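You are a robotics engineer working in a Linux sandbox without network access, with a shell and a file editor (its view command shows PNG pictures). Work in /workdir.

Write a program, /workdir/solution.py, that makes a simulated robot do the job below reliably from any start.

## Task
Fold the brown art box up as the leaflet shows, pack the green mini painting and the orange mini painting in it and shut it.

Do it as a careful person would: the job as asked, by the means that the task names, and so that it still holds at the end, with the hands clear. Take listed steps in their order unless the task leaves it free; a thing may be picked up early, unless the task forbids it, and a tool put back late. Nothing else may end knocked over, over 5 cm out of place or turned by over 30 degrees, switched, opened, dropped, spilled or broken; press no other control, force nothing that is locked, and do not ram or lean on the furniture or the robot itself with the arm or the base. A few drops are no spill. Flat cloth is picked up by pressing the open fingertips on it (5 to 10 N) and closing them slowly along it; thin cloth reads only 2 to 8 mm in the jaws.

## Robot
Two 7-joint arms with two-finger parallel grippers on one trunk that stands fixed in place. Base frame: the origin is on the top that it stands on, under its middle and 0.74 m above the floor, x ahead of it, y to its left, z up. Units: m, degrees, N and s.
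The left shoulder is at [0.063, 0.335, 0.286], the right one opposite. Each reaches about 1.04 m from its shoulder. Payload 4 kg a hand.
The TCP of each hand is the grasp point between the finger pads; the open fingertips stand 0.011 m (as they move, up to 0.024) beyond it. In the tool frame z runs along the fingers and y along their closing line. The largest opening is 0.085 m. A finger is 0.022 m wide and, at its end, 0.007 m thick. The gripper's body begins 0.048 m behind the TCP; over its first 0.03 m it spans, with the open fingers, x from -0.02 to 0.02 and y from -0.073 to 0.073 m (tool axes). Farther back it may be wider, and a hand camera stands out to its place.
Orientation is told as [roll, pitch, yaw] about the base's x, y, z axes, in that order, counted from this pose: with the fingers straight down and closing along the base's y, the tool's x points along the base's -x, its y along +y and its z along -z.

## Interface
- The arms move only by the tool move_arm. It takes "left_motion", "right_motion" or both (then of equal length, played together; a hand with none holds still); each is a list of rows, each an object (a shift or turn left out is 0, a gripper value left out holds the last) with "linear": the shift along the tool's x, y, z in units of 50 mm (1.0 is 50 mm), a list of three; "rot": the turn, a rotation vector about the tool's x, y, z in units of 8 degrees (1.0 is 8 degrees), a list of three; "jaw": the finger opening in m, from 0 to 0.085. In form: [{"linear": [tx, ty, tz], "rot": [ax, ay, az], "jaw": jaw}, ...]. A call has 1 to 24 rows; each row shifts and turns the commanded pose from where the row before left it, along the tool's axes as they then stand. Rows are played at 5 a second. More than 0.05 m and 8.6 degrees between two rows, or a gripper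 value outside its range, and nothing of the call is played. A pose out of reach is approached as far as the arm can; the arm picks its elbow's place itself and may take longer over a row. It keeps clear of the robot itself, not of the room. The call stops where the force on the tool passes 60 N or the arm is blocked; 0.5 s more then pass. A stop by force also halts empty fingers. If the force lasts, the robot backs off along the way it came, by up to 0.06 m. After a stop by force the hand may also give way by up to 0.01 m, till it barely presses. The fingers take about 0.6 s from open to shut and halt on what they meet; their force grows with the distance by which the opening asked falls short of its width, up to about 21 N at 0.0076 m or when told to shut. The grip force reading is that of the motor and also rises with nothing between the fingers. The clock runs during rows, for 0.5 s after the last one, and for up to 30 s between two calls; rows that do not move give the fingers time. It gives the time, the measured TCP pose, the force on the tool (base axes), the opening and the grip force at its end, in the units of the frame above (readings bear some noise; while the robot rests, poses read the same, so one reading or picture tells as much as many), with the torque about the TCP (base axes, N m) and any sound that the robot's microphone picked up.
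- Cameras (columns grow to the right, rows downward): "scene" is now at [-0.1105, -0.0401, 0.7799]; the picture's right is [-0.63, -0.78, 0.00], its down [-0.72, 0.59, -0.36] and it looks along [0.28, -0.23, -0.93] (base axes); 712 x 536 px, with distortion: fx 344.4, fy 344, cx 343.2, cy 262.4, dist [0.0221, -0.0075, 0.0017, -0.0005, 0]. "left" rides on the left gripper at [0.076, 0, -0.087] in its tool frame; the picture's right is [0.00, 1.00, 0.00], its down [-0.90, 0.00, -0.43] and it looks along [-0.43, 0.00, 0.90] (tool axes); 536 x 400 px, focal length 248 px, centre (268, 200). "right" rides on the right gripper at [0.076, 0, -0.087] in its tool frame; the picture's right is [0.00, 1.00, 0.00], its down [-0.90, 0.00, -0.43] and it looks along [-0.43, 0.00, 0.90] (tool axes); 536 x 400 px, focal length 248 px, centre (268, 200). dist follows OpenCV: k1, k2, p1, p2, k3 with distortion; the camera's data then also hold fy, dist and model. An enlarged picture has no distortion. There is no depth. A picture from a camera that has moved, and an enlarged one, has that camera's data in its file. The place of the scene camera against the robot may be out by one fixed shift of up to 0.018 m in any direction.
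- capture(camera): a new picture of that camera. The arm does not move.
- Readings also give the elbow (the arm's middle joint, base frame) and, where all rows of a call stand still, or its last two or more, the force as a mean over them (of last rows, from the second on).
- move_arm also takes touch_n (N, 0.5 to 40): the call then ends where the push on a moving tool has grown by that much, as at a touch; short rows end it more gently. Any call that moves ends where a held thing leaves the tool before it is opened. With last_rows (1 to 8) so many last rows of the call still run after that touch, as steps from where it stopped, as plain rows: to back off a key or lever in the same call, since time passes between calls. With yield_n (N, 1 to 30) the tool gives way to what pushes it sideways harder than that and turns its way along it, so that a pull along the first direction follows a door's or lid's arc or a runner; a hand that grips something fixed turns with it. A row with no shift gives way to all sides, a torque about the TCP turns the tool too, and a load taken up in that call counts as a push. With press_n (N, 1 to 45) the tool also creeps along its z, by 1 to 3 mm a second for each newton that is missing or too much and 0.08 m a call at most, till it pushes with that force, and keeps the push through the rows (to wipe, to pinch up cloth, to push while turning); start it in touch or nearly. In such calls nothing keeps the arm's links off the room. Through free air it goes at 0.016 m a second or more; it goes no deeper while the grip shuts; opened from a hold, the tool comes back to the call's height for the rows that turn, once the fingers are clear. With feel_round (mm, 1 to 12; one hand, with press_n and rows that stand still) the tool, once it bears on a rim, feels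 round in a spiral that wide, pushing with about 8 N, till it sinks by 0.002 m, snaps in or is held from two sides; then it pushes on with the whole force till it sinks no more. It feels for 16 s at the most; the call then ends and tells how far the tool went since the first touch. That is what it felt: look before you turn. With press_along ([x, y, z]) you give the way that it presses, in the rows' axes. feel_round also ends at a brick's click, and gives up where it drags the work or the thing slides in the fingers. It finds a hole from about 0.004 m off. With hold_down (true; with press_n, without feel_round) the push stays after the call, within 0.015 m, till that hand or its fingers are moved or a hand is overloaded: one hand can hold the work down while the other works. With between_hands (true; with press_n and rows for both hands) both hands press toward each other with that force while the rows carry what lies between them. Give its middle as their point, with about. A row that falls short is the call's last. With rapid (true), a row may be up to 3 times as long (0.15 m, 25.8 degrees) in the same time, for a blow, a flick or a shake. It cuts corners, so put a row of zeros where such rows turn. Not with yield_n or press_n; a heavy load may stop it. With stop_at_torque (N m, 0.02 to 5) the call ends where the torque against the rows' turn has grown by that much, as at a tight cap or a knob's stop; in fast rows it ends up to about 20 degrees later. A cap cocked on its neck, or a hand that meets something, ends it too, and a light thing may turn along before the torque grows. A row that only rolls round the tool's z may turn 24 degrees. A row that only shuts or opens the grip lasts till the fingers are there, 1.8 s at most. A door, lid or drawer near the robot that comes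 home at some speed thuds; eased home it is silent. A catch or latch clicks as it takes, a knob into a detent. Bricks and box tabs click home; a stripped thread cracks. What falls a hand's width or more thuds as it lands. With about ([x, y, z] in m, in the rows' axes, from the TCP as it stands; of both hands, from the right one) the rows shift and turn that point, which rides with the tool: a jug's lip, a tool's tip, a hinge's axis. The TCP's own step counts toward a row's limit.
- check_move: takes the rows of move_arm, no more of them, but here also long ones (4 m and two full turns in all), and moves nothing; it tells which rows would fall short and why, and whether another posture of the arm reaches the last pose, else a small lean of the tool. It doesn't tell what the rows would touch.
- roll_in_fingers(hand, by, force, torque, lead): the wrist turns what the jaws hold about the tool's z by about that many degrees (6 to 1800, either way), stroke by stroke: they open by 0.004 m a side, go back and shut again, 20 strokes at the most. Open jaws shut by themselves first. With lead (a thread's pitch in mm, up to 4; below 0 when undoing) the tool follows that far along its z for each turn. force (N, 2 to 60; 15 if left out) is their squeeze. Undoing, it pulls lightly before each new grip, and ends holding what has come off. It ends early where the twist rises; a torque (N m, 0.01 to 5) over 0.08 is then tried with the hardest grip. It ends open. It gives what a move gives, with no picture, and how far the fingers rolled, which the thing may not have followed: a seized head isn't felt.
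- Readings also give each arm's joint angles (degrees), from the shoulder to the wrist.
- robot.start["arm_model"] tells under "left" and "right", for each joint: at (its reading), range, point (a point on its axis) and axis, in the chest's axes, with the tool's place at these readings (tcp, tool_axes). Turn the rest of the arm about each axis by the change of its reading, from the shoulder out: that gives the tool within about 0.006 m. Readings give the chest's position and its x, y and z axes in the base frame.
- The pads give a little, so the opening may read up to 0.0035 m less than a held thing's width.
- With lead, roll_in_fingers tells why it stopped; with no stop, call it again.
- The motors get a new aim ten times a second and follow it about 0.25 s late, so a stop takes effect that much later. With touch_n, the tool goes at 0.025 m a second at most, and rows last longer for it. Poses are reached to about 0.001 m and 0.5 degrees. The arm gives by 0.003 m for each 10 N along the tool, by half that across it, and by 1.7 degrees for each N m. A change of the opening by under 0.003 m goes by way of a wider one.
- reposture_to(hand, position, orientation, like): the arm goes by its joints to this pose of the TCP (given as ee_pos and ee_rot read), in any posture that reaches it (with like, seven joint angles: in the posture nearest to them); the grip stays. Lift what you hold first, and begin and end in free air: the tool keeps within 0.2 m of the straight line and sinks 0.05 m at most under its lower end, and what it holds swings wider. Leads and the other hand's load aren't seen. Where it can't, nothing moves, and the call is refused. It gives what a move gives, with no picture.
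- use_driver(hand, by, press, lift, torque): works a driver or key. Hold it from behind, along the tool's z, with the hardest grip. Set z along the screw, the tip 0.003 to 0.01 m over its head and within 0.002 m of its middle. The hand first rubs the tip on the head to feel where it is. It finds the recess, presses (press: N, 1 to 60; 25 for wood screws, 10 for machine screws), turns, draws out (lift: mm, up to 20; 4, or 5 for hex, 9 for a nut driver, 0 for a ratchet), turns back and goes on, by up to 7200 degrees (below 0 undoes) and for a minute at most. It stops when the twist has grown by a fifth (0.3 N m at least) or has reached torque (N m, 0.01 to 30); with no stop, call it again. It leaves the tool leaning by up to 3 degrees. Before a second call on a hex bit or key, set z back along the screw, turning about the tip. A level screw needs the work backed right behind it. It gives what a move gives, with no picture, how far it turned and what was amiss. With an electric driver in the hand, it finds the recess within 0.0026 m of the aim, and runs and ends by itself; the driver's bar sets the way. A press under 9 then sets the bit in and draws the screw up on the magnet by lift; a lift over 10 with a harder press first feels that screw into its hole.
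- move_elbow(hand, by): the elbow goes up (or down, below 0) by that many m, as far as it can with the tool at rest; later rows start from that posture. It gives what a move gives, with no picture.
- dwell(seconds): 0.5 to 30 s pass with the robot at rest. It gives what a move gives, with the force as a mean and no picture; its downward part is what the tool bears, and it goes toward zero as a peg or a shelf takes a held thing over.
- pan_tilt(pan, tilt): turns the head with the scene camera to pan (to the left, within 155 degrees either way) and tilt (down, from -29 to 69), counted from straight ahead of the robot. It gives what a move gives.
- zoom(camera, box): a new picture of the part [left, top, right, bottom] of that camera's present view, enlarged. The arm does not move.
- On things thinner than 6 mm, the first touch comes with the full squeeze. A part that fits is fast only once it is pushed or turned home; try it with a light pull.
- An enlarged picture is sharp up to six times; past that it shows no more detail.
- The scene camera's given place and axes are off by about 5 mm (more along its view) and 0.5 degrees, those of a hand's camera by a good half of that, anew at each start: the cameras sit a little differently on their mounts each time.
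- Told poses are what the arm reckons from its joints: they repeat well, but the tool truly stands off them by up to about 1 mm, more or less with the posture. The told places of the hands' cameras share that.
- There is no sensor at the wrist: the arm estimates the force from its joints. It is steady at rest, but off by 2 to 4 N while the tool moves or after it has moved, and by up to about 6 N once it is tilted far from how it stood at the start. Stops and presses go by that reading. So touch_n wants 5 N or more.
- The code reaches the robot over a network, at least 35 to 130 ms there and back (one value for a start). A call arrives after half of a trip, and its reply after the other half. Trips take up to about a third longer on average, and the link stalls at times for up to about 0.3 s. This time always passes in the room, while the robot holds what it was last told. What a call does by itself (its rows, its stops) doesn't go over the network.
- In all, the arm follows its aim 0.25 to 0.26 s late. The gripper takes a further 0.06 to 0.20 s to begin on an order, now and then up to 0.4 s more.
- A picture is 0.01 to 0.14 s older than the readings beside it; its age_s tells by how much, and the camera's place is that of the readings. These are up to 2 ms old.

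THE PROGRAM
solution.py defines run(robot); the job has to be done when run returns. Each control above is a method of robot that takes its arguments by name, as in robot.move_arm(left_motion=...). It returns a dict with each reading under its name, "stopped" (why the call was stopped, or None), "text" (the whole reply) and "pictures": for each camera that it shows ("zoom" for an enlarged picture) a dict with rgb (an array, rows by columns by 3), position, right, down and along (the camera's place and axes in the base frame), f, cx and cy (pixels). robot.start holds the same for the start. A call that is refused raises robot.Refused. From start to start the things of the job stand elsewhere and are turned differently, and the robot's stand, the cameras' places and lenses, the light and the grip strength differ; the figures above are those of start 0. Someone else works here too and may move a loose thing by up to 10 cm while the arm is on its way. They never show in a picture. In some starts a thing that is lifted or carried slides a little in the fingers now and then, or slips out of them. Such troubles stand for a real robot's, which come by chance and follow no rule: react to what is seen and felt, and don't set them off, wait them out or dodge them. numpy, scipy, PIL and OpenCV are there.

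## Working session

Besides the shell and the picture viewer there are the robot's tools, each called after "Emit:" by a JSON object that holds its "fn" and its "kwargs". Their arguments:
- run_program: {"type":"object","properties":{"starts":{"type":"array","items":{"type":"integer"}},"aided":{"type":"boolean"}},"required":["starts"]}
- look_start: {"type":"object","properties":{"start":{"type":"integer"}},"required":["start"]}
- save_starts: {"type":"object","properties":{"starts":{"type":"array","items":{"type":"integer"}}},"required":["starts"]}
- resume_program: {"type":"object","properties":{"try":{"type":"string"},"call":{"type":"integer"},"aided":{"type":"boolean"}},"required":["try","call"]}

Start 0 reads:
time_s: 0.0
left_ee_pos: [0.543, -0.0032, 0.2916]
left_ee_rot: [0.0, 0.0, 0.0]
left_wrist_force: [0.0, 0.0, 0.0]
left_ft_torque: [0.0, 0.0, 0.0]
left_grip_width: 0.0851
left_grasp_force: 0.1
left_joint angles: [28.8, 41.2, -13.9, 50.2, 9.1, 89.4, 140.6]
left_elbow: [0.3051, 0.2019, 0.6028]
right_ee_pos: [0.4541, -0.5925, 0.2428]
right_ee_rot: [0.0, 0.0, 0.0]
right_wrist_force: [0.0, 0.0, 0.0]
right_ft_torque: [0.0, 0.0, 0.0]
right_grip_width: 0.0851
right_grasp_force: 0.1
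right_joint angles: [-17.7, 26.2, 24.5, 86.5, -11.2, 69.7, -136.1]
right_elbow: [0.237, -0.3931, 0.662]
chest position: [-0.0, 0.0001, 0.2859]
chest axes: [[1.0, 0.0, 0.0], [0.0, 1.0, 0.0], [0.0, 0.0, 1.0]]
head pan, tilt: [-38.9, 68.8]
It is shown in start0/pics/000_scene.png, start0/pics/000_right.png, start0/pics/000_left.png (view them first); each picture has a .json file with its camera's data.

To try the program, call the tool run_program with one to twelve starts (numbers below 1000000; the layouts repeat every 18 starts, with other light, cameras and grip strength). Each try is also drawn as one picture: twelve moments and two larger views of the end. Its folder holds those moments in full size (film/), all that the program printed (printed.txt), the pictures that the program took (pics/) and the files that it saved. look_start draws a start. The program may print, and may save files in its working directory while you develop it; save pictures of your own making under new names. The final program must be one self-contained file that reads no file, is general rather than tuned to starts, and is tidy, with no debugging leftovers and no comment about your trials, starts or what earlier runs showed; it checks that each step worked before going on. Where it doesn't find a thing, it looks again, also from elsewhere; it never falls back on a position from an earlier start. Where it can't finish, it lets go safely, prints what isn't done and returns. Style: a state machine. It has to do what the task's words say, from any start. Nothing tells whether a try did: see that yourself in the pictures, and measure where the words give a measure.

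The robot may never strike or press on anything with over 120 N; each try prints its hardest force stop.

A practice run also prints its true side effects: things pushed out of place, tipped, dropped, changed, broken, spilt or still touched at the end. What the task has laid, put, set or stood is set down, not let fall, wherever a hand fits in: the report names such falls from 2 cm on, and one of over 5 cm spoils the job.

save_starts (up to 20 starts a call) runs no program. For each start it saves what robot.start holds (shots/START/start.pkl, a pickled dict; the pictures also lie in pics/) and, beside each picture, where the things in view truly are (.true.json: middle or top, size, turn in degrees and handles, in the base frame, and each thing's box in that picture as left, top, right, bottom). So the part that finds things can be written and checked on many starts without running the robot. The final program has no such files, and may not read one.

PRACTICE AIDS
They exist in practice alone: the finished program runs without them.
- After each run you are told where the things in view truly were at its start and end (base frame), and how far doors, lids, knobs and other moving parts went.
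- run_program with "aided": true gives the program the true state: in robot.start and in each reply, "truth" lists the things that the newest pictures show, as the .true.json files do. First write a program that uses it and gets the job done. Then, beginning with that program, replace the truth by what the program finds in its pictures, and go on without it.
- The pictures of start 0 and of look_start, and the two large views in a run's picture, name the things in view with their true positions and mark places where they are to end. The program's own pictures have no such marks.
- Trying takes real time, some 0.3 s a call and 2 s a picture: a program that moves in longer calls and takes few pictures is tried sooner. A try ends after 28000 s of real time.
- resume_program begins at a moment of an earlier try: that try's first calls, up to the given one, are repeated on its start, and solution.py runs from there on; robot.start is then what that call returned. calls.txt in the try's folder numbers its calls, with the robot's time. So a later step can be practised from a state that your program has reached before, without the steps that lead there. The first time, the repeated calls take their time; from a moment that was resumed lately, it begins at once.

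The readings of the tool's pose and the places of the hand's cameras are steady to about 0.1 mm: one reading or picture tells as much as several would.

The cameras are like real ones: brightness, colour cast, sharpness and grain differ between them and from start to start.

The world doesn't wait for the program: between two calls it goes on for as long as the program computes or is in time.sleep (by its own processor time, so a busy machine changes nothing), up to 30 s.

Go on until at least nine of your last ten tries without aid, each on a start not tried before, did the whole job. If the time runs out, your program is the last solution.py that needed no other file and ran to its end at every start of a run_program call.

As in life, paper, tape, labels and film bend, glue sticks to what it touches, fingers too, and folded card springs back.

```bash
cd /workdir; ls -laR . | head -50; cat start0/pics/*.json; nproc; free -g; python3 -c "import cv2, numpy, scipy; print(cv2.__version__, numpy.__version__, scipy.__version__)"
```

```text
.:
total 16
drwxr-xr-x  4 agent agent 4096 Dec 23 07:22 .
drwxr-xr-x 22 root  root  4096 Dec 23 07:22 ..
drwxr-xr-x  2 agent agent 4096 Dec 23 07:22 pics
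drwxr-xr-x  3 agent agent 4096 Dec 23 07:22 start0

./pics:
total 8
drwxr-xr-x 2 agent agent 4096 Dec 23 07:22 .
drwxr-xr-x 4 agent agent 4096 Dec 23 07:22 ..

./start0:
total 12
drwxr-xr-x 3 agent agent 4096 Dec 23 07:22 .
drwxr-xr-x 4 agent agent 4096 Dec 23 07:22 ..
drwxr-xr-x 2 agent agent 4096 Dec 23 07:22 pics

./start0/pics:
total 1064
drwxr-xr-x 2 agent agent   4096 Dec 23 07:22 .
drwxr-xr-x 3 agent agent   4096 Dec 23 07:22 ..
-rw-r--r-- 1 agent agent    193 Jan  1  1970 000_left.json
-rw-r--r-- 1 agent agent 312355 Jan  1  1970 000_left.png
-rw-r--r-- 1 agent agent    188 Jan  1  1970 000_right.json
-rw-r--r-- 1 agent agent 252274 Jan  1  1970 000_right.png
-rw-r--r-- 1 agent agent    279 Jan  1  1970 000_scene.json
-rw-r--r-- 1 agent agent 499118 Jan  1  1970 000_scene.png
{"position": [0.4679, -0.0035, 0.3781], "right": [0.0008, 1.0, 0.0004], "down": [0.9037, -0.0009, 0.4284], "along": [0.4284, 0.0, -0.9037], "f": 248.0, "cx": 268.0, "cy": 200.0, "age_s": 0.022}{"position": [0.3766, -0.5922, 0.3294], "right": [0.0001, 1.0, -0.0], "down": [0.9035, -0.0, 0.4287], "along": [0.4287, 0.0, -0.9035], "f": 248.0, "cx": 268.0, "cy": 200.0, "age_s": 0.045}{"position": [-0.1105, -0.0401, 0.7799], "right": [-0.6286, -0.7777, 0.0], "down": [-0.7248, 0.5859, -0.3624], "along": [0.2818, -0.2278, -0.932], "f": 344.4, "cx": 343.2, "cy": 262.4, "fy": 344.0, "dist": [0.0221, -0.0075, 0.0017, -0.0005, 0], "model": "radial", "age_s": 0.051}2
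               total        used        free      shared  buff/cache   available
Mem:               3           0           3           0           0           3
Swap:              0           0           0
4.12.0 2.3.5 1.16.1
```

View /workdir/start0/pics/000_scene.png

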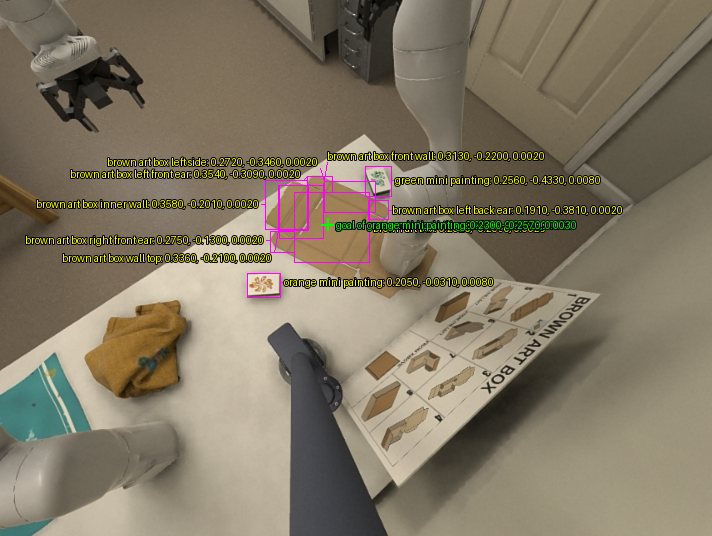

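View /workdir/start0/pics/000_right.png

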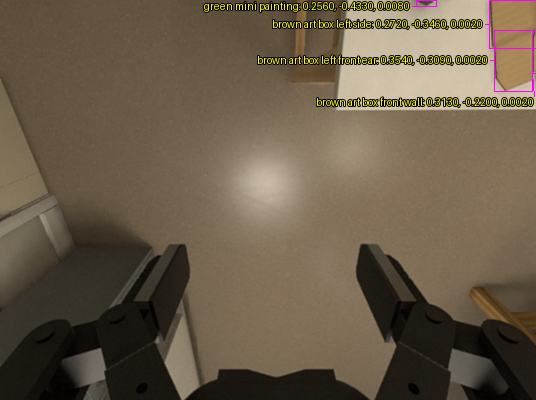

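View /workdir/start0/pics/000_left.png

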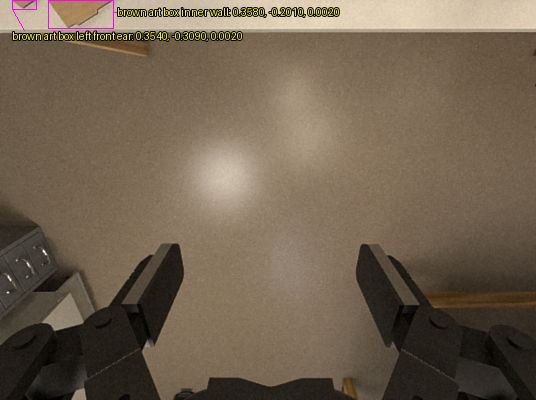

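Emit:
{"fn": "save_starts", "kwargs": {"starts": [0,1,2,3,4,5,6,7,8,9,10,11,12,13,14,15,16,17]}}

```text
shots/0: start.pkl, pics/000_scene.true.json, pics/000_right.true.json, pics/000_left.true.json
shots/1: start.pkl, pics/000_scene.true.json, pics/000_right.true.json, pics/000_left.true.json
shots/2: start.pkl, pics/000_scene.true.json, pics/000_right.true.json, pics/000_left.true.json
shots/3: start.pkl, pics/000_scene.true.json, pics/000_right.true.json, pics/000_left.true.json
shots/4: start.pkl, pics/000_scene.true.json, pics/000_right.true.json, pics/000_left.true.json
shots/5: start.pkl, pics/000_scene.true.json, pics/000_right.true.json, pics/000_left.true.json
shots/6: start.pkl, pics/000_scene.true.json, pics/000_right.true.json, pics/000_left.true.json
shots/7: start.pkl, pics/000_scene.true.json, pics/000_right.true.json, pics/000_left.true.json
shots/8: start.pkl, pics/000_scene.true.json, pics/000_right.true.json, pics/000_left.true.json
shots/9: start.pkl, pics/000_scene.true.json, pics/000_right.true.json, pics/000_left.true.json
shots/10: start.pkl, pics/000_scene.true.json, pics/000_right.true.json, pics/000_left.true.json
shots/11: start.pkl, pics/000_scene.true.json, pics/000_right.true.json, pics/000_left.true.json
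shots/12: start.pkl, pics/000_scene.true.json, pics/000_right.true.json, pics/000_left.true.json
shots/13: start.pkl, pics/000_scene.true.json, pics/000_right.true.json, pics/000_left.true.json
shots/14: start.pkl, pics/000_scene.true.json, pics/000_right.true.json, pics/000_left.true.json
shots/15: start.pkl, pics/000_scene.true.json, pics/000_right.true.json, pics/000_left.true.json
shots/16: start.pkl, pics/000_scene.true.json, pics/000_right.true.json, pics/000_left.true.json
shots/17: start.pkl, pics/000_scene.true.json, pics/000_right.true.json, pics/000_left.true.json
```

```bash
cd /workdir; ls shots/0 shots/0/pics; cat shots/0/pics/000_scene.true.json; echo; python3 -c "
import pickle
d=pickle.load(open('shots/0/start.pkl','rb'))
for k,v in d.items():
    if k=='pictures':
        for c,p in v.items(): print(c,{a:(b if a!='rgb' else b.shape) for a,b in p.items()})
    else: print(k,':',v)
"
```

```text
shots/0:
pics
start.pkl

shots/0/pics:
000_left.json
000_left.png
000_left.true.json
000_right.json
000_right.png
000_right.true.json
000_scene.json
000_scene.png
000_scene.true.json
{"time_s": 0.0, "things": [{"name": "brown art box", "centre": [0.232, -0.256, 0.002], "size": [0.153, 0.133, 0.003], "yaw": 114.0, "tilt": 0, "foot_top_z": [0.0, 0.003], "box": [294, 192, 369, 262]}, {"name": "green mini painting", "centre": [0.256, -0.433, 0.008], "size": [0.051, 0.076, 0.016], "yaw": 68.0, "tilt": 0, "foot_top_z": [0.0, 0.016], "box": [365, 166, 391, 196]}, {"name": "brown art box inside", "top": [0.23, -0.257, 0.003], "size": [0.126, 0.096], "yaw": 114.0}, {"name": "orange mini painting", "centre": [0.205, -0.031, 0.008], "size": [0.051, 0.076, 0.016], "yaw": 145.0, "tilt": 0, "foot_top_z": [0.0, 0.016], "box": [247, 273, 280, 297]}, {"name": "brown art box left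 front ear", "centre": [0.354, -0.309, 0.002], "handles": [[0.37, -0.293, 0.002]], "moves": "turns", "axis": [0.4, -0.91, 0.0], "pivot": [0.33, -0.321, 0.002], "now": -0.0, "shut_open": [90.0, 0.0], "box": [307, 176, 332, 192]}, {"name": "brown art box left side", "centre": [0.272, -0.346, 0.002], "moves": "turns", "axis": [-0.91, -0.4, 0.0], "pivot": [0.263, -0.326, 0.002], "now": 0.0, "shut_open": [90.0, 0.0], "box": [324, 181, 375, 212]}, {"name": "brown art box inner wall", "centre": [0.358, -0.201, 0.002], "handles": [[0.37, -0.195, 0.002]], "moves": "turns", "axis": [0.4, -0.91, 0.0], "pivot": [0.338, -0.209, 0.002], "now": 0.0, "shut_open": [90.0, 0.0], "box": [265, 180, 307, 229]}, {"name": "brown art box wall top", "centre": [0.336, -0.21, 0.002], "moves": "turns", "axis": [0.4, -0.91, 0.0], "pivot": [0.332, -0.212, 0.002], "now": -0.0, "shut_open": [90.0, 0.0], "box": [278, 185, 308, 230]}, {"name": "brown art box left back ear", "centre": [0.191, -0.381, 0.002], "handles": [[0.171, -0.38, 0.002]], "moves": "turns", "axis": [-0.4, 0.91, 0.0], "pivot": [0.214, -0.372, 0.002], "now": 0.0, "shut_open": [90.0, 0.0], "box": [368, 200, 388, 219]}, {"name": "brown art box right front ear", "centre": [0.275, -0.13, 0.002], "handles": [[0.296, -0.125, 0.002]], "moves": "turns", "axis": [0.4, -0.91, 0.0], "pivot": [0.25, -0.14, 0.002], "now": -0.0, "shut_open": [90.0, 0.0], "box": [270, 231, 294, 252]}, {"name": "brown art box front wall", "centre": [0.313, -0.22, 0.002], "moves": "turns", "axis": [0.4, -0.91, 0.0], "pivot": [0.293, -0.229, 0.002], "now": -0.0, "shut_open": [90.0, 0.0], "box": [279, 185, 323, 238]}]}
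stopped : None
text : time_s: 0.0
left_ee_pos: [0.543, -0.0032, 0.2916]
left_ee_rot: [0.0, 0.0, 0.0]
left_wrist_force: [0.0, 0.0, 0.0]
left_ft_torque: [0.0, 0.0, 0.0]
left_grip_width: 0.0851
left_grasp_force: 0.1
left_joint angles: [28.8, 41.2, -13.9, 50.2, 9.1, 89.4, 140.6]
left_elbow: [0.3051, 0.2019, 0.6028]
right_ee_pos: [0.4541, -0.5925, 0.2428]
right_ee_rot: [0.0, 0.0, 0.0]
right_wrist_force: [0.0, 0.0, 0.0]
right_ft_torque: [0.0, 0.0, 0.0]
right_grip_width: 0.0851
right_grasp_force: 0.1
right_joint angles: [-17.7, 26.2, 24.5, 86.5, -11.2, 69.7, -136.1]
right_elbow: [0.237, -0.3931, 0.662]
chest position: [-0.0, 0.0001, 0.2859]
chest axes: [[1.0, 0.0, 0.0], [0.0, 1.0, 0.0], [0.0, 0.0, 1.0]]
head pan, tilt: [-38.9, 68.8]
time_s : 0.0
left_ee_pos : [0.543, -0.0032, 0.2916]
left_ee_rot : [0.0, 0.0, 0.0]
left_wrist_force : [0.0, 0.0, 0.0]
left_ft_torque : [0.0, 0.0, 0.0]
left_grip_width : 0.0851
left_grasp_force : 0.1
left_joint angles : [28.8, 41.2, -13.9, 50.2, 9.1, 89.4, 140.6]
left_elbow : [0.3051, 0.2019, 0.6028]
right_ee_pos : [0.4541, -0.5925, 0.2428]
right_ee_rot : [0.0, 0.0, 0.0]
right_wrist_force : [0.0, 0.0, 0.0]
right_ft_torque : [0.0, 0.0, 0.0]
right_grip_width : 0.0851
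right_grasp_force : 0.1
right_joint angles : [-17.7, 26.2, 24.5, 86.5, -11.2, 69.7, -136.1]
right_elbow : [0.237, -0.3931, 0.662]
chest position : [-0.0, 0.0001, 0.2859]
chest axes : [[1.0, 0.0, 0.0], [0.0, 1.0, 0.0], [0.0, 0.0, 1.0]]
head pan, tilt : [-38.9, 68.8]
scene {'position': array([-0.1105, -0.0401,  0.7799]), 'right': array([-0.6286, -0.7777,  0.    ]), 'down': array([-0.7248,  0.5859, -0.3624]), 'along': array([ 0.2818, -0.2278, -0.932 ]), 'f': 344.4, 'cx': 343.2, 'cy': 262.4, 'fy': 344.0, 'dist': array([ 0.0221, -0.0075,  0.0017, -0.0005,  0.    ]), 'model': 'radial', 'age_s': 0.051, 'rgb': (536, 712, 3)}
right {'position': array([ 0.3766, -0.5922,  0.3294]), 'right': array([ 1.e-04,  1.e+00, -0.e+00]), 'down': array([ 0.9035, -0.    ,  0.4287]), 'along': array([ 0.4287,  0.    , -0.9035]), 'f': 248.0, 'cx': 268.0, 'cy': 200.0, 'age_s': 0.045, 'rgb': (400, 536, 3)}
left {'position': array([ 0.4679, -0.0035,  0.3781]), 'right': array([8.e-04, 1.e+00, 4.e-04]), 'down': array([ 9.037e-01, -9.000e-04,  4.284e-01]), 'along': array([ 0.4284,  0.    , -0.9037]), 'f': 248.0, 'cx': 268.0, 'cy': 200.0, 'age_s': 0.022, 'rgb': (400, 536, 3)}
arm_model : {'left': {'at': [28.84, 41.25, -13.9, 50.2, 9.14, 89.42, 140.55], 'range': [[-175.0, 175.0], [-126.0, 126.0], [-175.0, 175.0], [2.0, 145.0], [-175.0, 175.0], [-117.0, 117.0], [-175.0, 175.0]], 'point': [[0.06, 0.33, -0.1283], [0.0626, 0.3347, 0.0], [0.1872, 0.2734, 0.1582], [0.3047, 0.2016, 0.3174], [0.4615, 0.0642, 0.3162], [0.5432, -0.0032, 0.3151], [0.5431, -0.0033, 0.1477]], 'axis': [[0.0, 0.0, -1.0], [0.4824, 0.876, 0.0], [0.5775, -0.318, 0.7519], [0.6265, 0.7632, -0.1584], [0.7718, -0.6357, -0.0105], [0.6358, 0.7719, 0.0005], [0.0001, 0.0006, -1.0]], 'slides': [False, False, False, False, False, False, False], 'tcp':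 [0.5431, -0.0032, 0.0056], 'tool_axes': [[-1.0, 0.0006, -0.0001], [0.0006, 1.0, 0.0006], [0.0001, 0.0006, -1.0]]}, 'right': {'at': [-17.75, 26.16, 24.47, 86.54, -11.23, 69.71, -136.09], 'range': [[-175.0, 175.0], [-126.0, 126.0], [-175.0, 175.0], [2.0, 145.0], [-175.0, 175.0], [-117.0, 117.0], [-175.0, 175.0]], 'point': [[0.06, -0.33, -0.1283], [0.0584, -0.3351, 0.0], [0.1448, -0.3695, 0.1889], [0.2371, -0.3929, 0.3765], [0.382, -0.5237, 0.3032], [0.4538, -0.5925, 0.2665], [0.4539, -0.5924, 0.099]], 'axis': [[0.0, 0.0, 1.0], [0.3048, 0.9524, 0.0], [-0.4199, 0.1344, -0.8976], [0.6315, 0.7536, -0.1826], [-0.676, 0.6504, 0.3464], [0.6934, 0.7206, 0.0001], [-0.0003, 0.0002, 1.0]], 'slides': [False, False, False, False, False, False, False], 'tcp': [0.454, -0.5924, -0.043], 'tool_axes': [[-1.0, -0.0003, -0.0003], [-0.0003, 1.0, -0.0002], [0.0003, -0.0002, -1.0]]}}
```

```bash
cd /workdir; python3 -c "
import pickle,json,numpy as np,cv2
ims=[]
for s in range(18):
    d=pickle.load(open(f'shots/{s}/start.pkl','rb'))
    t=json.load(open(f'shots/{s}/pics/000_scene.true.json'))
    print(s,'L',d['left_ee_pos'],'R',d['right_ee_pos'],d['head pan, tilt'],d['chest position'],d['scene']['position'], d['scene']['f'])
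    for x in t['things']:
        if 'moves' not in x: print('    ',x['name'],x.get('centre',x.get('top')),x['size'],x['yaw'])
    im=d['scene']['rgb'][:,:,::-1].copy()
    cv2.putText(im,str(s),(10,30),0,1,(0,0,255),2)
    ims.append(im)
for k in range(3):
    m=np.vstack([np.hstack(ims[k*6+r*3:k*6+r*3+3]) for r in range(2)])
    cv2.imwrite(f'/tmp/m{k}.png',m)
"
```

```text
Traceback (most recent call last):
  File "<string>", line 7, in <module>
    print(s,'L',d['left_ee_pos'],'R',d['right_ee_pos'],d['head pan, tilt'],d['chest position'],d['scene']['position'], d['scene']['f'])
                                                                                               ~^^^^^^^^^
KeyError: 'scene'
```

View /tmp/m0.png

```text
The path /tmp/m0.png does not exist. Please provide a valid path.
```

```bash
cd /workdir; python3 -c "
import pickle,json,numpy as np,cv2
ims=[]
for s in range(18):
    d=pickle.load(open(f'shots/{s}/start.pkl','rb'))
    t=json.load(open(f'shots/{s}/pics/000_scene.true.json'))
    P=d['pictures']
    print(s,'L',d['left_ee_pos'],'R',d['right_ee_pos'],d['head pan, tilt'],d['chest position'],P['scene']['position'], P['scene']['f'])
    for x in t['things']:
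        if 'moves' not in x: print('    ',x['name'],x.get('centre',x.get('top')),x['size'],x['yaw'])
    im=P['scene']['rgb'][:,:,::-1].copy()
    cv2.putText(im,str(s),(10,30),0,1,(0,0,255),2)
    ims.append(im)
for k in range(3):
    m=np.vstack([np.hstack(ims[k*6+r*3:k*6+r*3+3]) for r in range(2)])
    cv2.imwrite(f'/tmp/m{k}.png',m)
"
```

```text
0 L [0.543, -0.0032, 0.2916] R [0.4541, -0.5925, 0.2428] [-38.9, 68.8] [-0.0, 0.0001, 0.2859] [-0.1105 -0.0401  0.7799] 344.4
     brown art box [0.232, -0.256, 0.002] [0.153, 0.133, 0.003] 114.0
     green mini painting [0.256, -0.433, 0.008] [0.051, 0.076, 0.016] 68.0
     brown art box inside [0.23, -0.257, 0.003] [0.126, 0.096] 114.0
     orange mini painting [0.205, -0.031, 0.008] [0.051, 0.076, 0.016] 145.0
1 L [0.5432, -0.0126, 0.2835] R [0.5521, -0.4459, 0.2525] [-3.7, 65.7] [0.0001, 0.0001, 0.286] [-0.0914 -0.0044  0.7835] 345.2
     brown art box [0.227, -0.098, 0.002] [0.153, 0.133, 0.003] 101.0
     green mini painting [0.326, -0.299, 0.008] [0.051, 0.076, 0.016] -102.0
     brown art box inside [0.225, -0.098, 0.003] [0.126, 0.096] 101.0
     orange mini painting [0.331, 0.083, 0.008] [0.051, 0.076, 0.016] -117.0
2 L [0.3713, -0.0604, 0.2362] R [0.4298, -0.4572, 0.2689] [-19.3, 63.7] [0.0001, 0.0003, 0.2856] [-0.0921 -0.0237  0.7859] 281.8
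     brown art box [0.233, -0.123, 0.002] [0.153, 0.133, 0.003] 120.0
     green mini painting [0.259, -0.344, 0.008] [0.051, 0.076, 0.016] 53.0
     brown art box inside [0.231, -0.124, 0.003] [0.126, 0.096] 120.0
     orange mini painting [0.178, 0.122, 0.008] [0.051, 0.076, 0.016] 95.0
3 L [0.3758, -0.0103, 0.2607] R [0.4361, -0.6137, 0.3072] [-7.4, 66.0] [-0.0, -0.0, 0.2858] [-0.0924 -0.0088  0.783 ] 295.8
     brown art box [0.228, -0.137, 0.002] [0.153, 0.133, 0.003] 85.0
     green mini painting [0.314, -0.329, 0.008] [0.051, 0.076, 0.016] -119.0
     brown art box inside [0.227, -0.137, 0.003] [0.126, 0.096] 85.0
     orange mini painting [0.178, 0.131, 0.008] [0.051, 0.076, 0.016] -37.0
4 L [0.3748, -0.0326, 0.2767] R [0.4612, -0.5487, 0.2431] [-43.4, 53.3] [0.0, -0.0001, 0.2858] [-0.0971 -0.0597  0.8004] 311.4
     brown art box [0.243, -0.319, 0.002] [0.153, 0.133, 0.003] 72.0
     green mini painting [0.038, -0.551, 0.008] [0.051, 0.076, 0.016] -78.0
     brown art box inside [0.242, -0.319, 0.003] [0.126, 0.096] 72.0
     orange mini painting [0.253, -0.12, 0.008] [0.051, 0.076, 0.016] -68.0Traceback (most recent call last):
  File "<string>", line 10, in <module>
    if 'moves' not in x: print('    ',x['name'],x.get('centre',x.get('top')),x['size'],x['yaw'])
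                                                                             ~^^^^^^^^
KeyError: 'size'
```

View /tmp/m0.png

```text
The path /tmp/m0.png does not exist. Please provide a valid path.
```

```bash
cd /workdir; python3 -c "
import pickle,json,numpy as np,cv2
ims=[]
for s in range(18):
    d=pickle.load(open(f'shots/{s}/start.pkl','rb'))
    t=json.load(open(f'shots/{s}/pics/000_scene.true.json'))
    P=d['pictures']
    print(s,'L',d['left_ee_pos'],'R',d['right_ee_pos'],d['head pan, tilt'],P['scene']['position'], P['scene']['f'])
    for x in t['things']:
        if 'moves' not in x and 'inside' not in x['name']: print('    ',x['name'],x.get('centre',x.get('top')),x.get('size'),x.get('yaw'), x if 'size' not in x else '')
    im=P['scene']['rgb'][:,:,::-1].copy()
    cv2.putText(im,str(s),(10,30),0,1,(0,0,255),2)
    ims.append(im)
for k in range(3):
    m=np.vstack([np.hstack(ims[k*6+r*3:k*6+r*3+3]) for r in range(2)])
    cv2.imwrite(f'/tmp/m{k}.png',m)
"
```

```text
0 L [0.543, -0.0032, 0.2916] R [0.4541, -0.5925, 0.2428] [-38.9, 68.8] [-0.1105 -0.0401  0.7799] 344.4
     brown art box [0.232, -0.256, 0.002] [0.153, 0.133, 0.003] 114.0 
     green mini painting [0.256, -0.433, 0.008] [0.051, 0.076, 0.016] 68.0 
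     orange mini painting [0.205, -0.031, 0.008] [0.051, 0.076, 0.016] 145.0 
1 L [0.5432, -0.0126, 0.2835] R [0.5521, -0.4459, 0.2525] [-3.7, 65.7] [-0.0914 -0.0044  0.7835] 345.2
     brown art box [0.227, -0.098, 0.002] [0.153, 0.133, 0.003] 101.0 
     green mini painting [0.326, -0.299, 0.008] [0.051, 0.076, 0.016] -102.0 
     orange mini painting [0.331, 0.083, 0.008] [0.051, 0.076, 0.016] -117.0 
2 L [0.3713, -0.0604, 0.2362] R [0.4298, -0.4572, 0.2689] [-19.3, 63.7] [-0.0921 -0.0237  0.7859] 281.8
     brown art box [0.233, -0.123, 0.002] [0.153, 0.133, 0.003] 120.0 
     green mini painting [0.259, -0.344, 0.008] [0.051, 0.076, 0.016] 53.0 
     orange mini painting [0.178, 0.122, 0.008] [0.051, 0.076, 0.016] 95.0 
3 L [0.3758, -0.0103, 0.2607] R [0.4361, -0.6137, 0.3072] [-7.4, 66.0] [-0.0924 -0.0088  0.783 ] 295.8
     brown art box [0.228, -0.137, 0.002] [0.153, 0.133, 0.003] 85.0 
     green mini painting [0.314, -0.329, 0.008] [0.051, 0.076, 0.016] -119.0 
     orange mini painting [0.178, 0.131, 0.008] [0.051, 0.076, 0.016] -37.0 
4 L [0.3748, -0.0326, 0.2767] R [0.4612, -0.5487, 0.2431] [-43.4, 53.3] [-0.0971 -0.0597  0.8004] 311.4
     brown art box [0.243, -0.319, 0.002] [0.153, 0.133, 0.003] 72.0 
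     green mini painting [0.038, -0.551, 0.008] [0.051, 0.076, 0.016] -78.0 
     orange mini painting [0.253, -0.12, 0.008] [0.051, 0.076, 0.016] -68.0 
     yellow t-shirt [0.244, 0.163, 0.022] None None {'name': 'yellow t-shirt', 'centre': [0.244, 0.163, 0.022], 'corners': [[0.241, 0.258, 0.017], [0.138, 0.132, 0.01], [0.3, 0.046, 0.005], [0.354, 0.181, 0.015]], 'top_z': 0.065, 'own_corners': [[0.294, 0.186, 0.003], [0.24, 0.157, 0.002], [0.212, 0.225, 0.001], [0.288, 0.048, 0.002]], 'lies_open': 0.22, 'neck': [0.199, 0.128, 0.002], 'box': [96, 393, 204, 509]}
5 L [0.5414, -0.0497, 0.3135] R [0.4218, -0.4426, 0.3322] [-21.1, 68.3] [-0.0999 -0.0232  0.7804] 284.5
     brown art box [0.187, -0.149, 0.002] [0.153, 0.133, 0.003] 110.0 
     green mini painting [0.21, -0.361, 0.008] [0.051, 0.076, 0.016] 3.0 
     orange mini painting [0.17, 0.14, 0.008] [0.051, 0.076, 0.016] 63.0 
6 L [0.3767, 0.0096, 0.2486] R [0.4577, -0.4843, 0.2856] [8.9, 68.8] [-0.0971  0.0099  0.7799] 299.6
     brown art box [0.21, -0.123, 0.002] [0.153, 0.133, 0.003] 104.0 
     green mini painting [0.31, -0.312, 0.008] [0.051, 0.076, 0.016] -113.0 
     orange mini painting [0.134, 0.146, 0.008] [0.051, 0.076, 0.016] -142.0 
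     yellow t-shirt [0.244, 0.363, 0.022] None None {'name': 'yellow t-shirt', 'centre': [0.244, 0.363, 0.022], 'corners': [[0.241, 0.458, 0.017], [0.138, 0.332, 0.01], [0.3, 0.246, 0.005], [0.354, 0.381, 0.015]], 'top_z': 0.065, 'own_corners': [[0.294, 0.386, 0.003], [0.24, 0.357, 0.002], [0.212, 0.425, 0.001], [0.288, 0.248, 0.002]], 'lies_open': 0.22, 'neck': [0.199, 0.328, 0.002], 'box': [208, 196, 286, 267]}
7 L [0.5422, -0.0322, 0.3199] R [0.4491, -0.5809, 0.2351] [-29.7, 58.6] [-0.091  -0.0393  0.7925] 322.8
     brown art box [0.237, -0.118, 0.002] [0.153, 0.133, 0.003] 84.0 
     green mini painting [0.279, -0.331, 0.008] [0.051, 0.076, 0.016] 67.0 
     orange mini painting [0.221, 0.133, 0.008] [0.051, 0.076, 0.016] 131.0 
8 L [0.3722, -0.0546, 0.337] R [0.0647, -0.8023, 0.2905] [-22.8, 53.3] [-0.0801 -0.0336  0.8003] 298.7
     brown art box [0.279, -0.41, 0.002] [0.153, 0.133, 0.003] 82.0 
     green mini painting [0.151, -0.579, 0.008] [0.051, 0.076, 0.016] -110.0 
     orange mini painting [0.245, -0.082, 0.008] [0.051, 0.076, 0.016] 76.0 
     yellow t-shirt [0.294, 0.113, 0.022] None None {'name': 'yellow t-shirt', 'centre': [0.294, 0.113, 0.022], 'corners': [[0.291, 0.208, 0.017], [0.188, 0.082, 0.01], [0.35, -0.004, 0.005], [0.404, 0.131, 0.015]], 'top_z': 0.065, 'own_corners': [[0.344, 0.136, 0.003], [0.29, 0.107, 0.002], [0.262, 0.175, 0.001], [0.338, -0.002, 0.002]], 'lies_open': 0.22, 'neck': [0.249, 0.078, 0.002], 'box': [201, 312, 283, 386]}
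9 L [0.5396, -0.062, 0.3032] R [0.0621, -0.6762, 0.3297] [-40.4, 62.8] [-0.1042 -0.0474  0.787 ] 313.6
     brown art box [0.291, -0.361, 0.002] [0.153, 0.133, 0.003] 62.0 
     green mini painting [0.15, -0.565, 0.008] [0.051, 0.076, 0.016] 8.0 
     orange mini painting [0.303, -0.125, 0.008] [0.051, 0.076, 0.016] 18.0 
     yellow t-shirt [0.294, 0.113, 0.022] None None {'name': 'yellow t-shirt', 'centre': [0.294, 0.113, 0.022], 'corners': [[0.291, 0.208, 0.017], [0.188, 0.082, 0.01], [0.35, -0.004, 0.005], [0.404, 0.131, 0.015]], 'top_z': 0.065, 'own_corners': [[0.344, 0.136, 0.003], [0.29, 0.107, 0.002], [0.262, 0.175, 0.001], [0.338, -0.002, 0.002]], 'lies_open': 0.22, 'neck': [0.249, 0.078, 0.002], 'box': [130, 289, 222, 375]}
     box leaflet [-0.128, -0.375, 0.133] [0.42, 0.193, 0.265] 90.0 
10 L [0.3749, -0.0307, 0.2428] R [0.4177, -0.6261, 0.3164] [-3.9, 67.3] [-0.094  -0.0045  0.7815] 378.0
     brown art box [0.206, -0.118, 0.002] [0.153, 0.133, 0.003] 89.0 
     green mini painting [0.229, -0.307, 0.008] [0.051, 0.076, 0.016] 177.0 
     orange mini painting [0.141, 0.145, 0.008] [0.051, 0.076, 0.016] 171.0 
11 L [0.376, 0.0007, 0.2559] R [0.5071, -0.4852, 0.2473] [-23.7, 68.1] [-0.1006 -0.026   0.7807] 310.9
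     brown art box [0.245, -0.114, 0.002] [0.153, 0.133, 0.003] 50.0 
     green mini painting [0.158, -0.295, 0.008] [0.051, 0.076, 0.016] 11.0 
     orange mini painting [0.271, 0.168, 0.008] [0.051, 0.076, 0.016] 101.0 
12 L [0.5426, -0.0304, 0.3063] R [0.478, -0.5689, 0.2618] [-4.3, 69.9] [-0.0983 -0.0046  0.7787] 307.0
     brown art box [0.232, -0.108, 0.002] [0.153, 0.133, 0.003] 78.0 
     green mini painting [0.254, -0.315, 0.008] [0.051, 0.076, 0.016] -62.0 
     orange mini painting [0.108, 0.14, 0.008] [0.051, 0.076, 0.016] -86.0 
13 L [0.3762, -0.0008, 0.244] R [0.41, -0.6312, 0.2912] [-32.8, 63.0] [-0.0988 -0.0395  0.7867] 375.8
     brown art box [0.2, -0.142, 0.002] [0.153, 0.133, 0.003] 72.0 
     green mini painting [0.177, -0.335, 0.008] [0.051, 0.076, 0.016] -49.0 
     orange mini painting [0.204, 0.068, 0.008] [0.051, 0.076, 0.016] -51.0 
14 L [0.3762, -0.0107, 0.2652] R [0.0677, -0.8051, 0.306] [-38.9, 66.0] [-0.1069 -0.0428  0.783 ] 376.9
     brown art box [0.289, -0.408, 0.002] [0.153, 0.133, 0.003] 76.0 
     green mini painting [0.168, -0.586, 0.008] [0.051, 0.076, 0.016] 142.0 
     orange mini painting [0.298, -0.143, 0.008] [0.051, 0.076, 0.016] 76.0 
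     yellow t-shirt [0.294, 0.113, 0.022] None None {'name': 'yellow t-shirt', 'centre': [0.294, 0.113, 0.022], 'corners': [[0.291, 0.208, 0.017], [0.188, 0.082, 0.01], [0.35, -0.004, 0.005], [0.404, 0.131, 0.015]], 'top_z': 0.065, 'own_corners': [[0.344, 0.136, 0.003], [0.29, 0.107, 0.002], [0.262, 0.175, 0.001], [0.338, -0.002, 0.002]], 'lies_open': 0.22, 'neck': [0.249, 0.078, 0.002], 'box': [107, 267, 213, 365]}
15 L [0.5432, -0.0048, 0.3345] R [0.0645, -0.8015, 0.2962] [-57.9, 60.4] [-0.1192 -0.0651  0.7902] 301.8
     brown art box [0.262, -0.5, 0.002] [0.153, 0.133, 0.003] 73.0 
     green mini painting [0.131, -0.662, 0.008] [0.051, 0.076, 0.016] -2.0 
     orange mini painting [0.203, -0.21, 0.008] [0.051, 0.076, 0.016] -63.0 
     yellow t-shirt [0.294, 0.013, 0.022] None None {'name': 'yellow t-shirt', 'centre': [0.294, 0.013, 0.022], 'corners': [[0.291, 0.108, 0.017], [0.188, -0.018, 0.01], [0.35, -0.104, 0.005], [0.404, 0.031, 0.015]], 'top_z': 0.065, 'own_corners': [[0.344, 0.036, 0.003], [0.29, 0.007, 0.002], [0.262, 0.075, 0.001], [0.338, -0.102, 0.002]], 'lies_open': 0.22, 'neck': [0.249, -0.022, 0.002], 'box': [135, 317, 227, 407]}
     box leaflet [-0.128, -0.475, 0.133] [0.42, 0.193, 0.265] 90.0 
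16 L [0.4508, -0.0903, 0.2748] R [0.416, -0.6271, 0.3199] [-9.8, 67.5] [-0.0951 -0.0113  0.7814] 349.6
     brown art box [0.216, -0.128, 0.002] [0.153, 0.133, 0.003] 89.0 
     green mini painting [0.173, -0.334, 0.008] [0.051, 0.076, 0.016] -14.0 
     orange mini painting [0.243, 0.104, 0.008] [0.051, 0.076, 0.016] 21.0 
17 L [0.3729, -0.0504, 0.2391] R [0.4185, -0.6005, 0.2774] [-8.5, 56.7] [-0.0788 -0.0121  0.7952] 276.9
     brown art box [0.194, -0.121, 0.002] [0.153, 0.133, 0.003] 95.0 
     green mini painting [0.212, -0.325, 0.008] [0.051, 0.076, 0.016] 111.0 
     orange mini painting [0.302, 0.101, 0.008] [0.051, 0.076, 0.016] 54.0 
```

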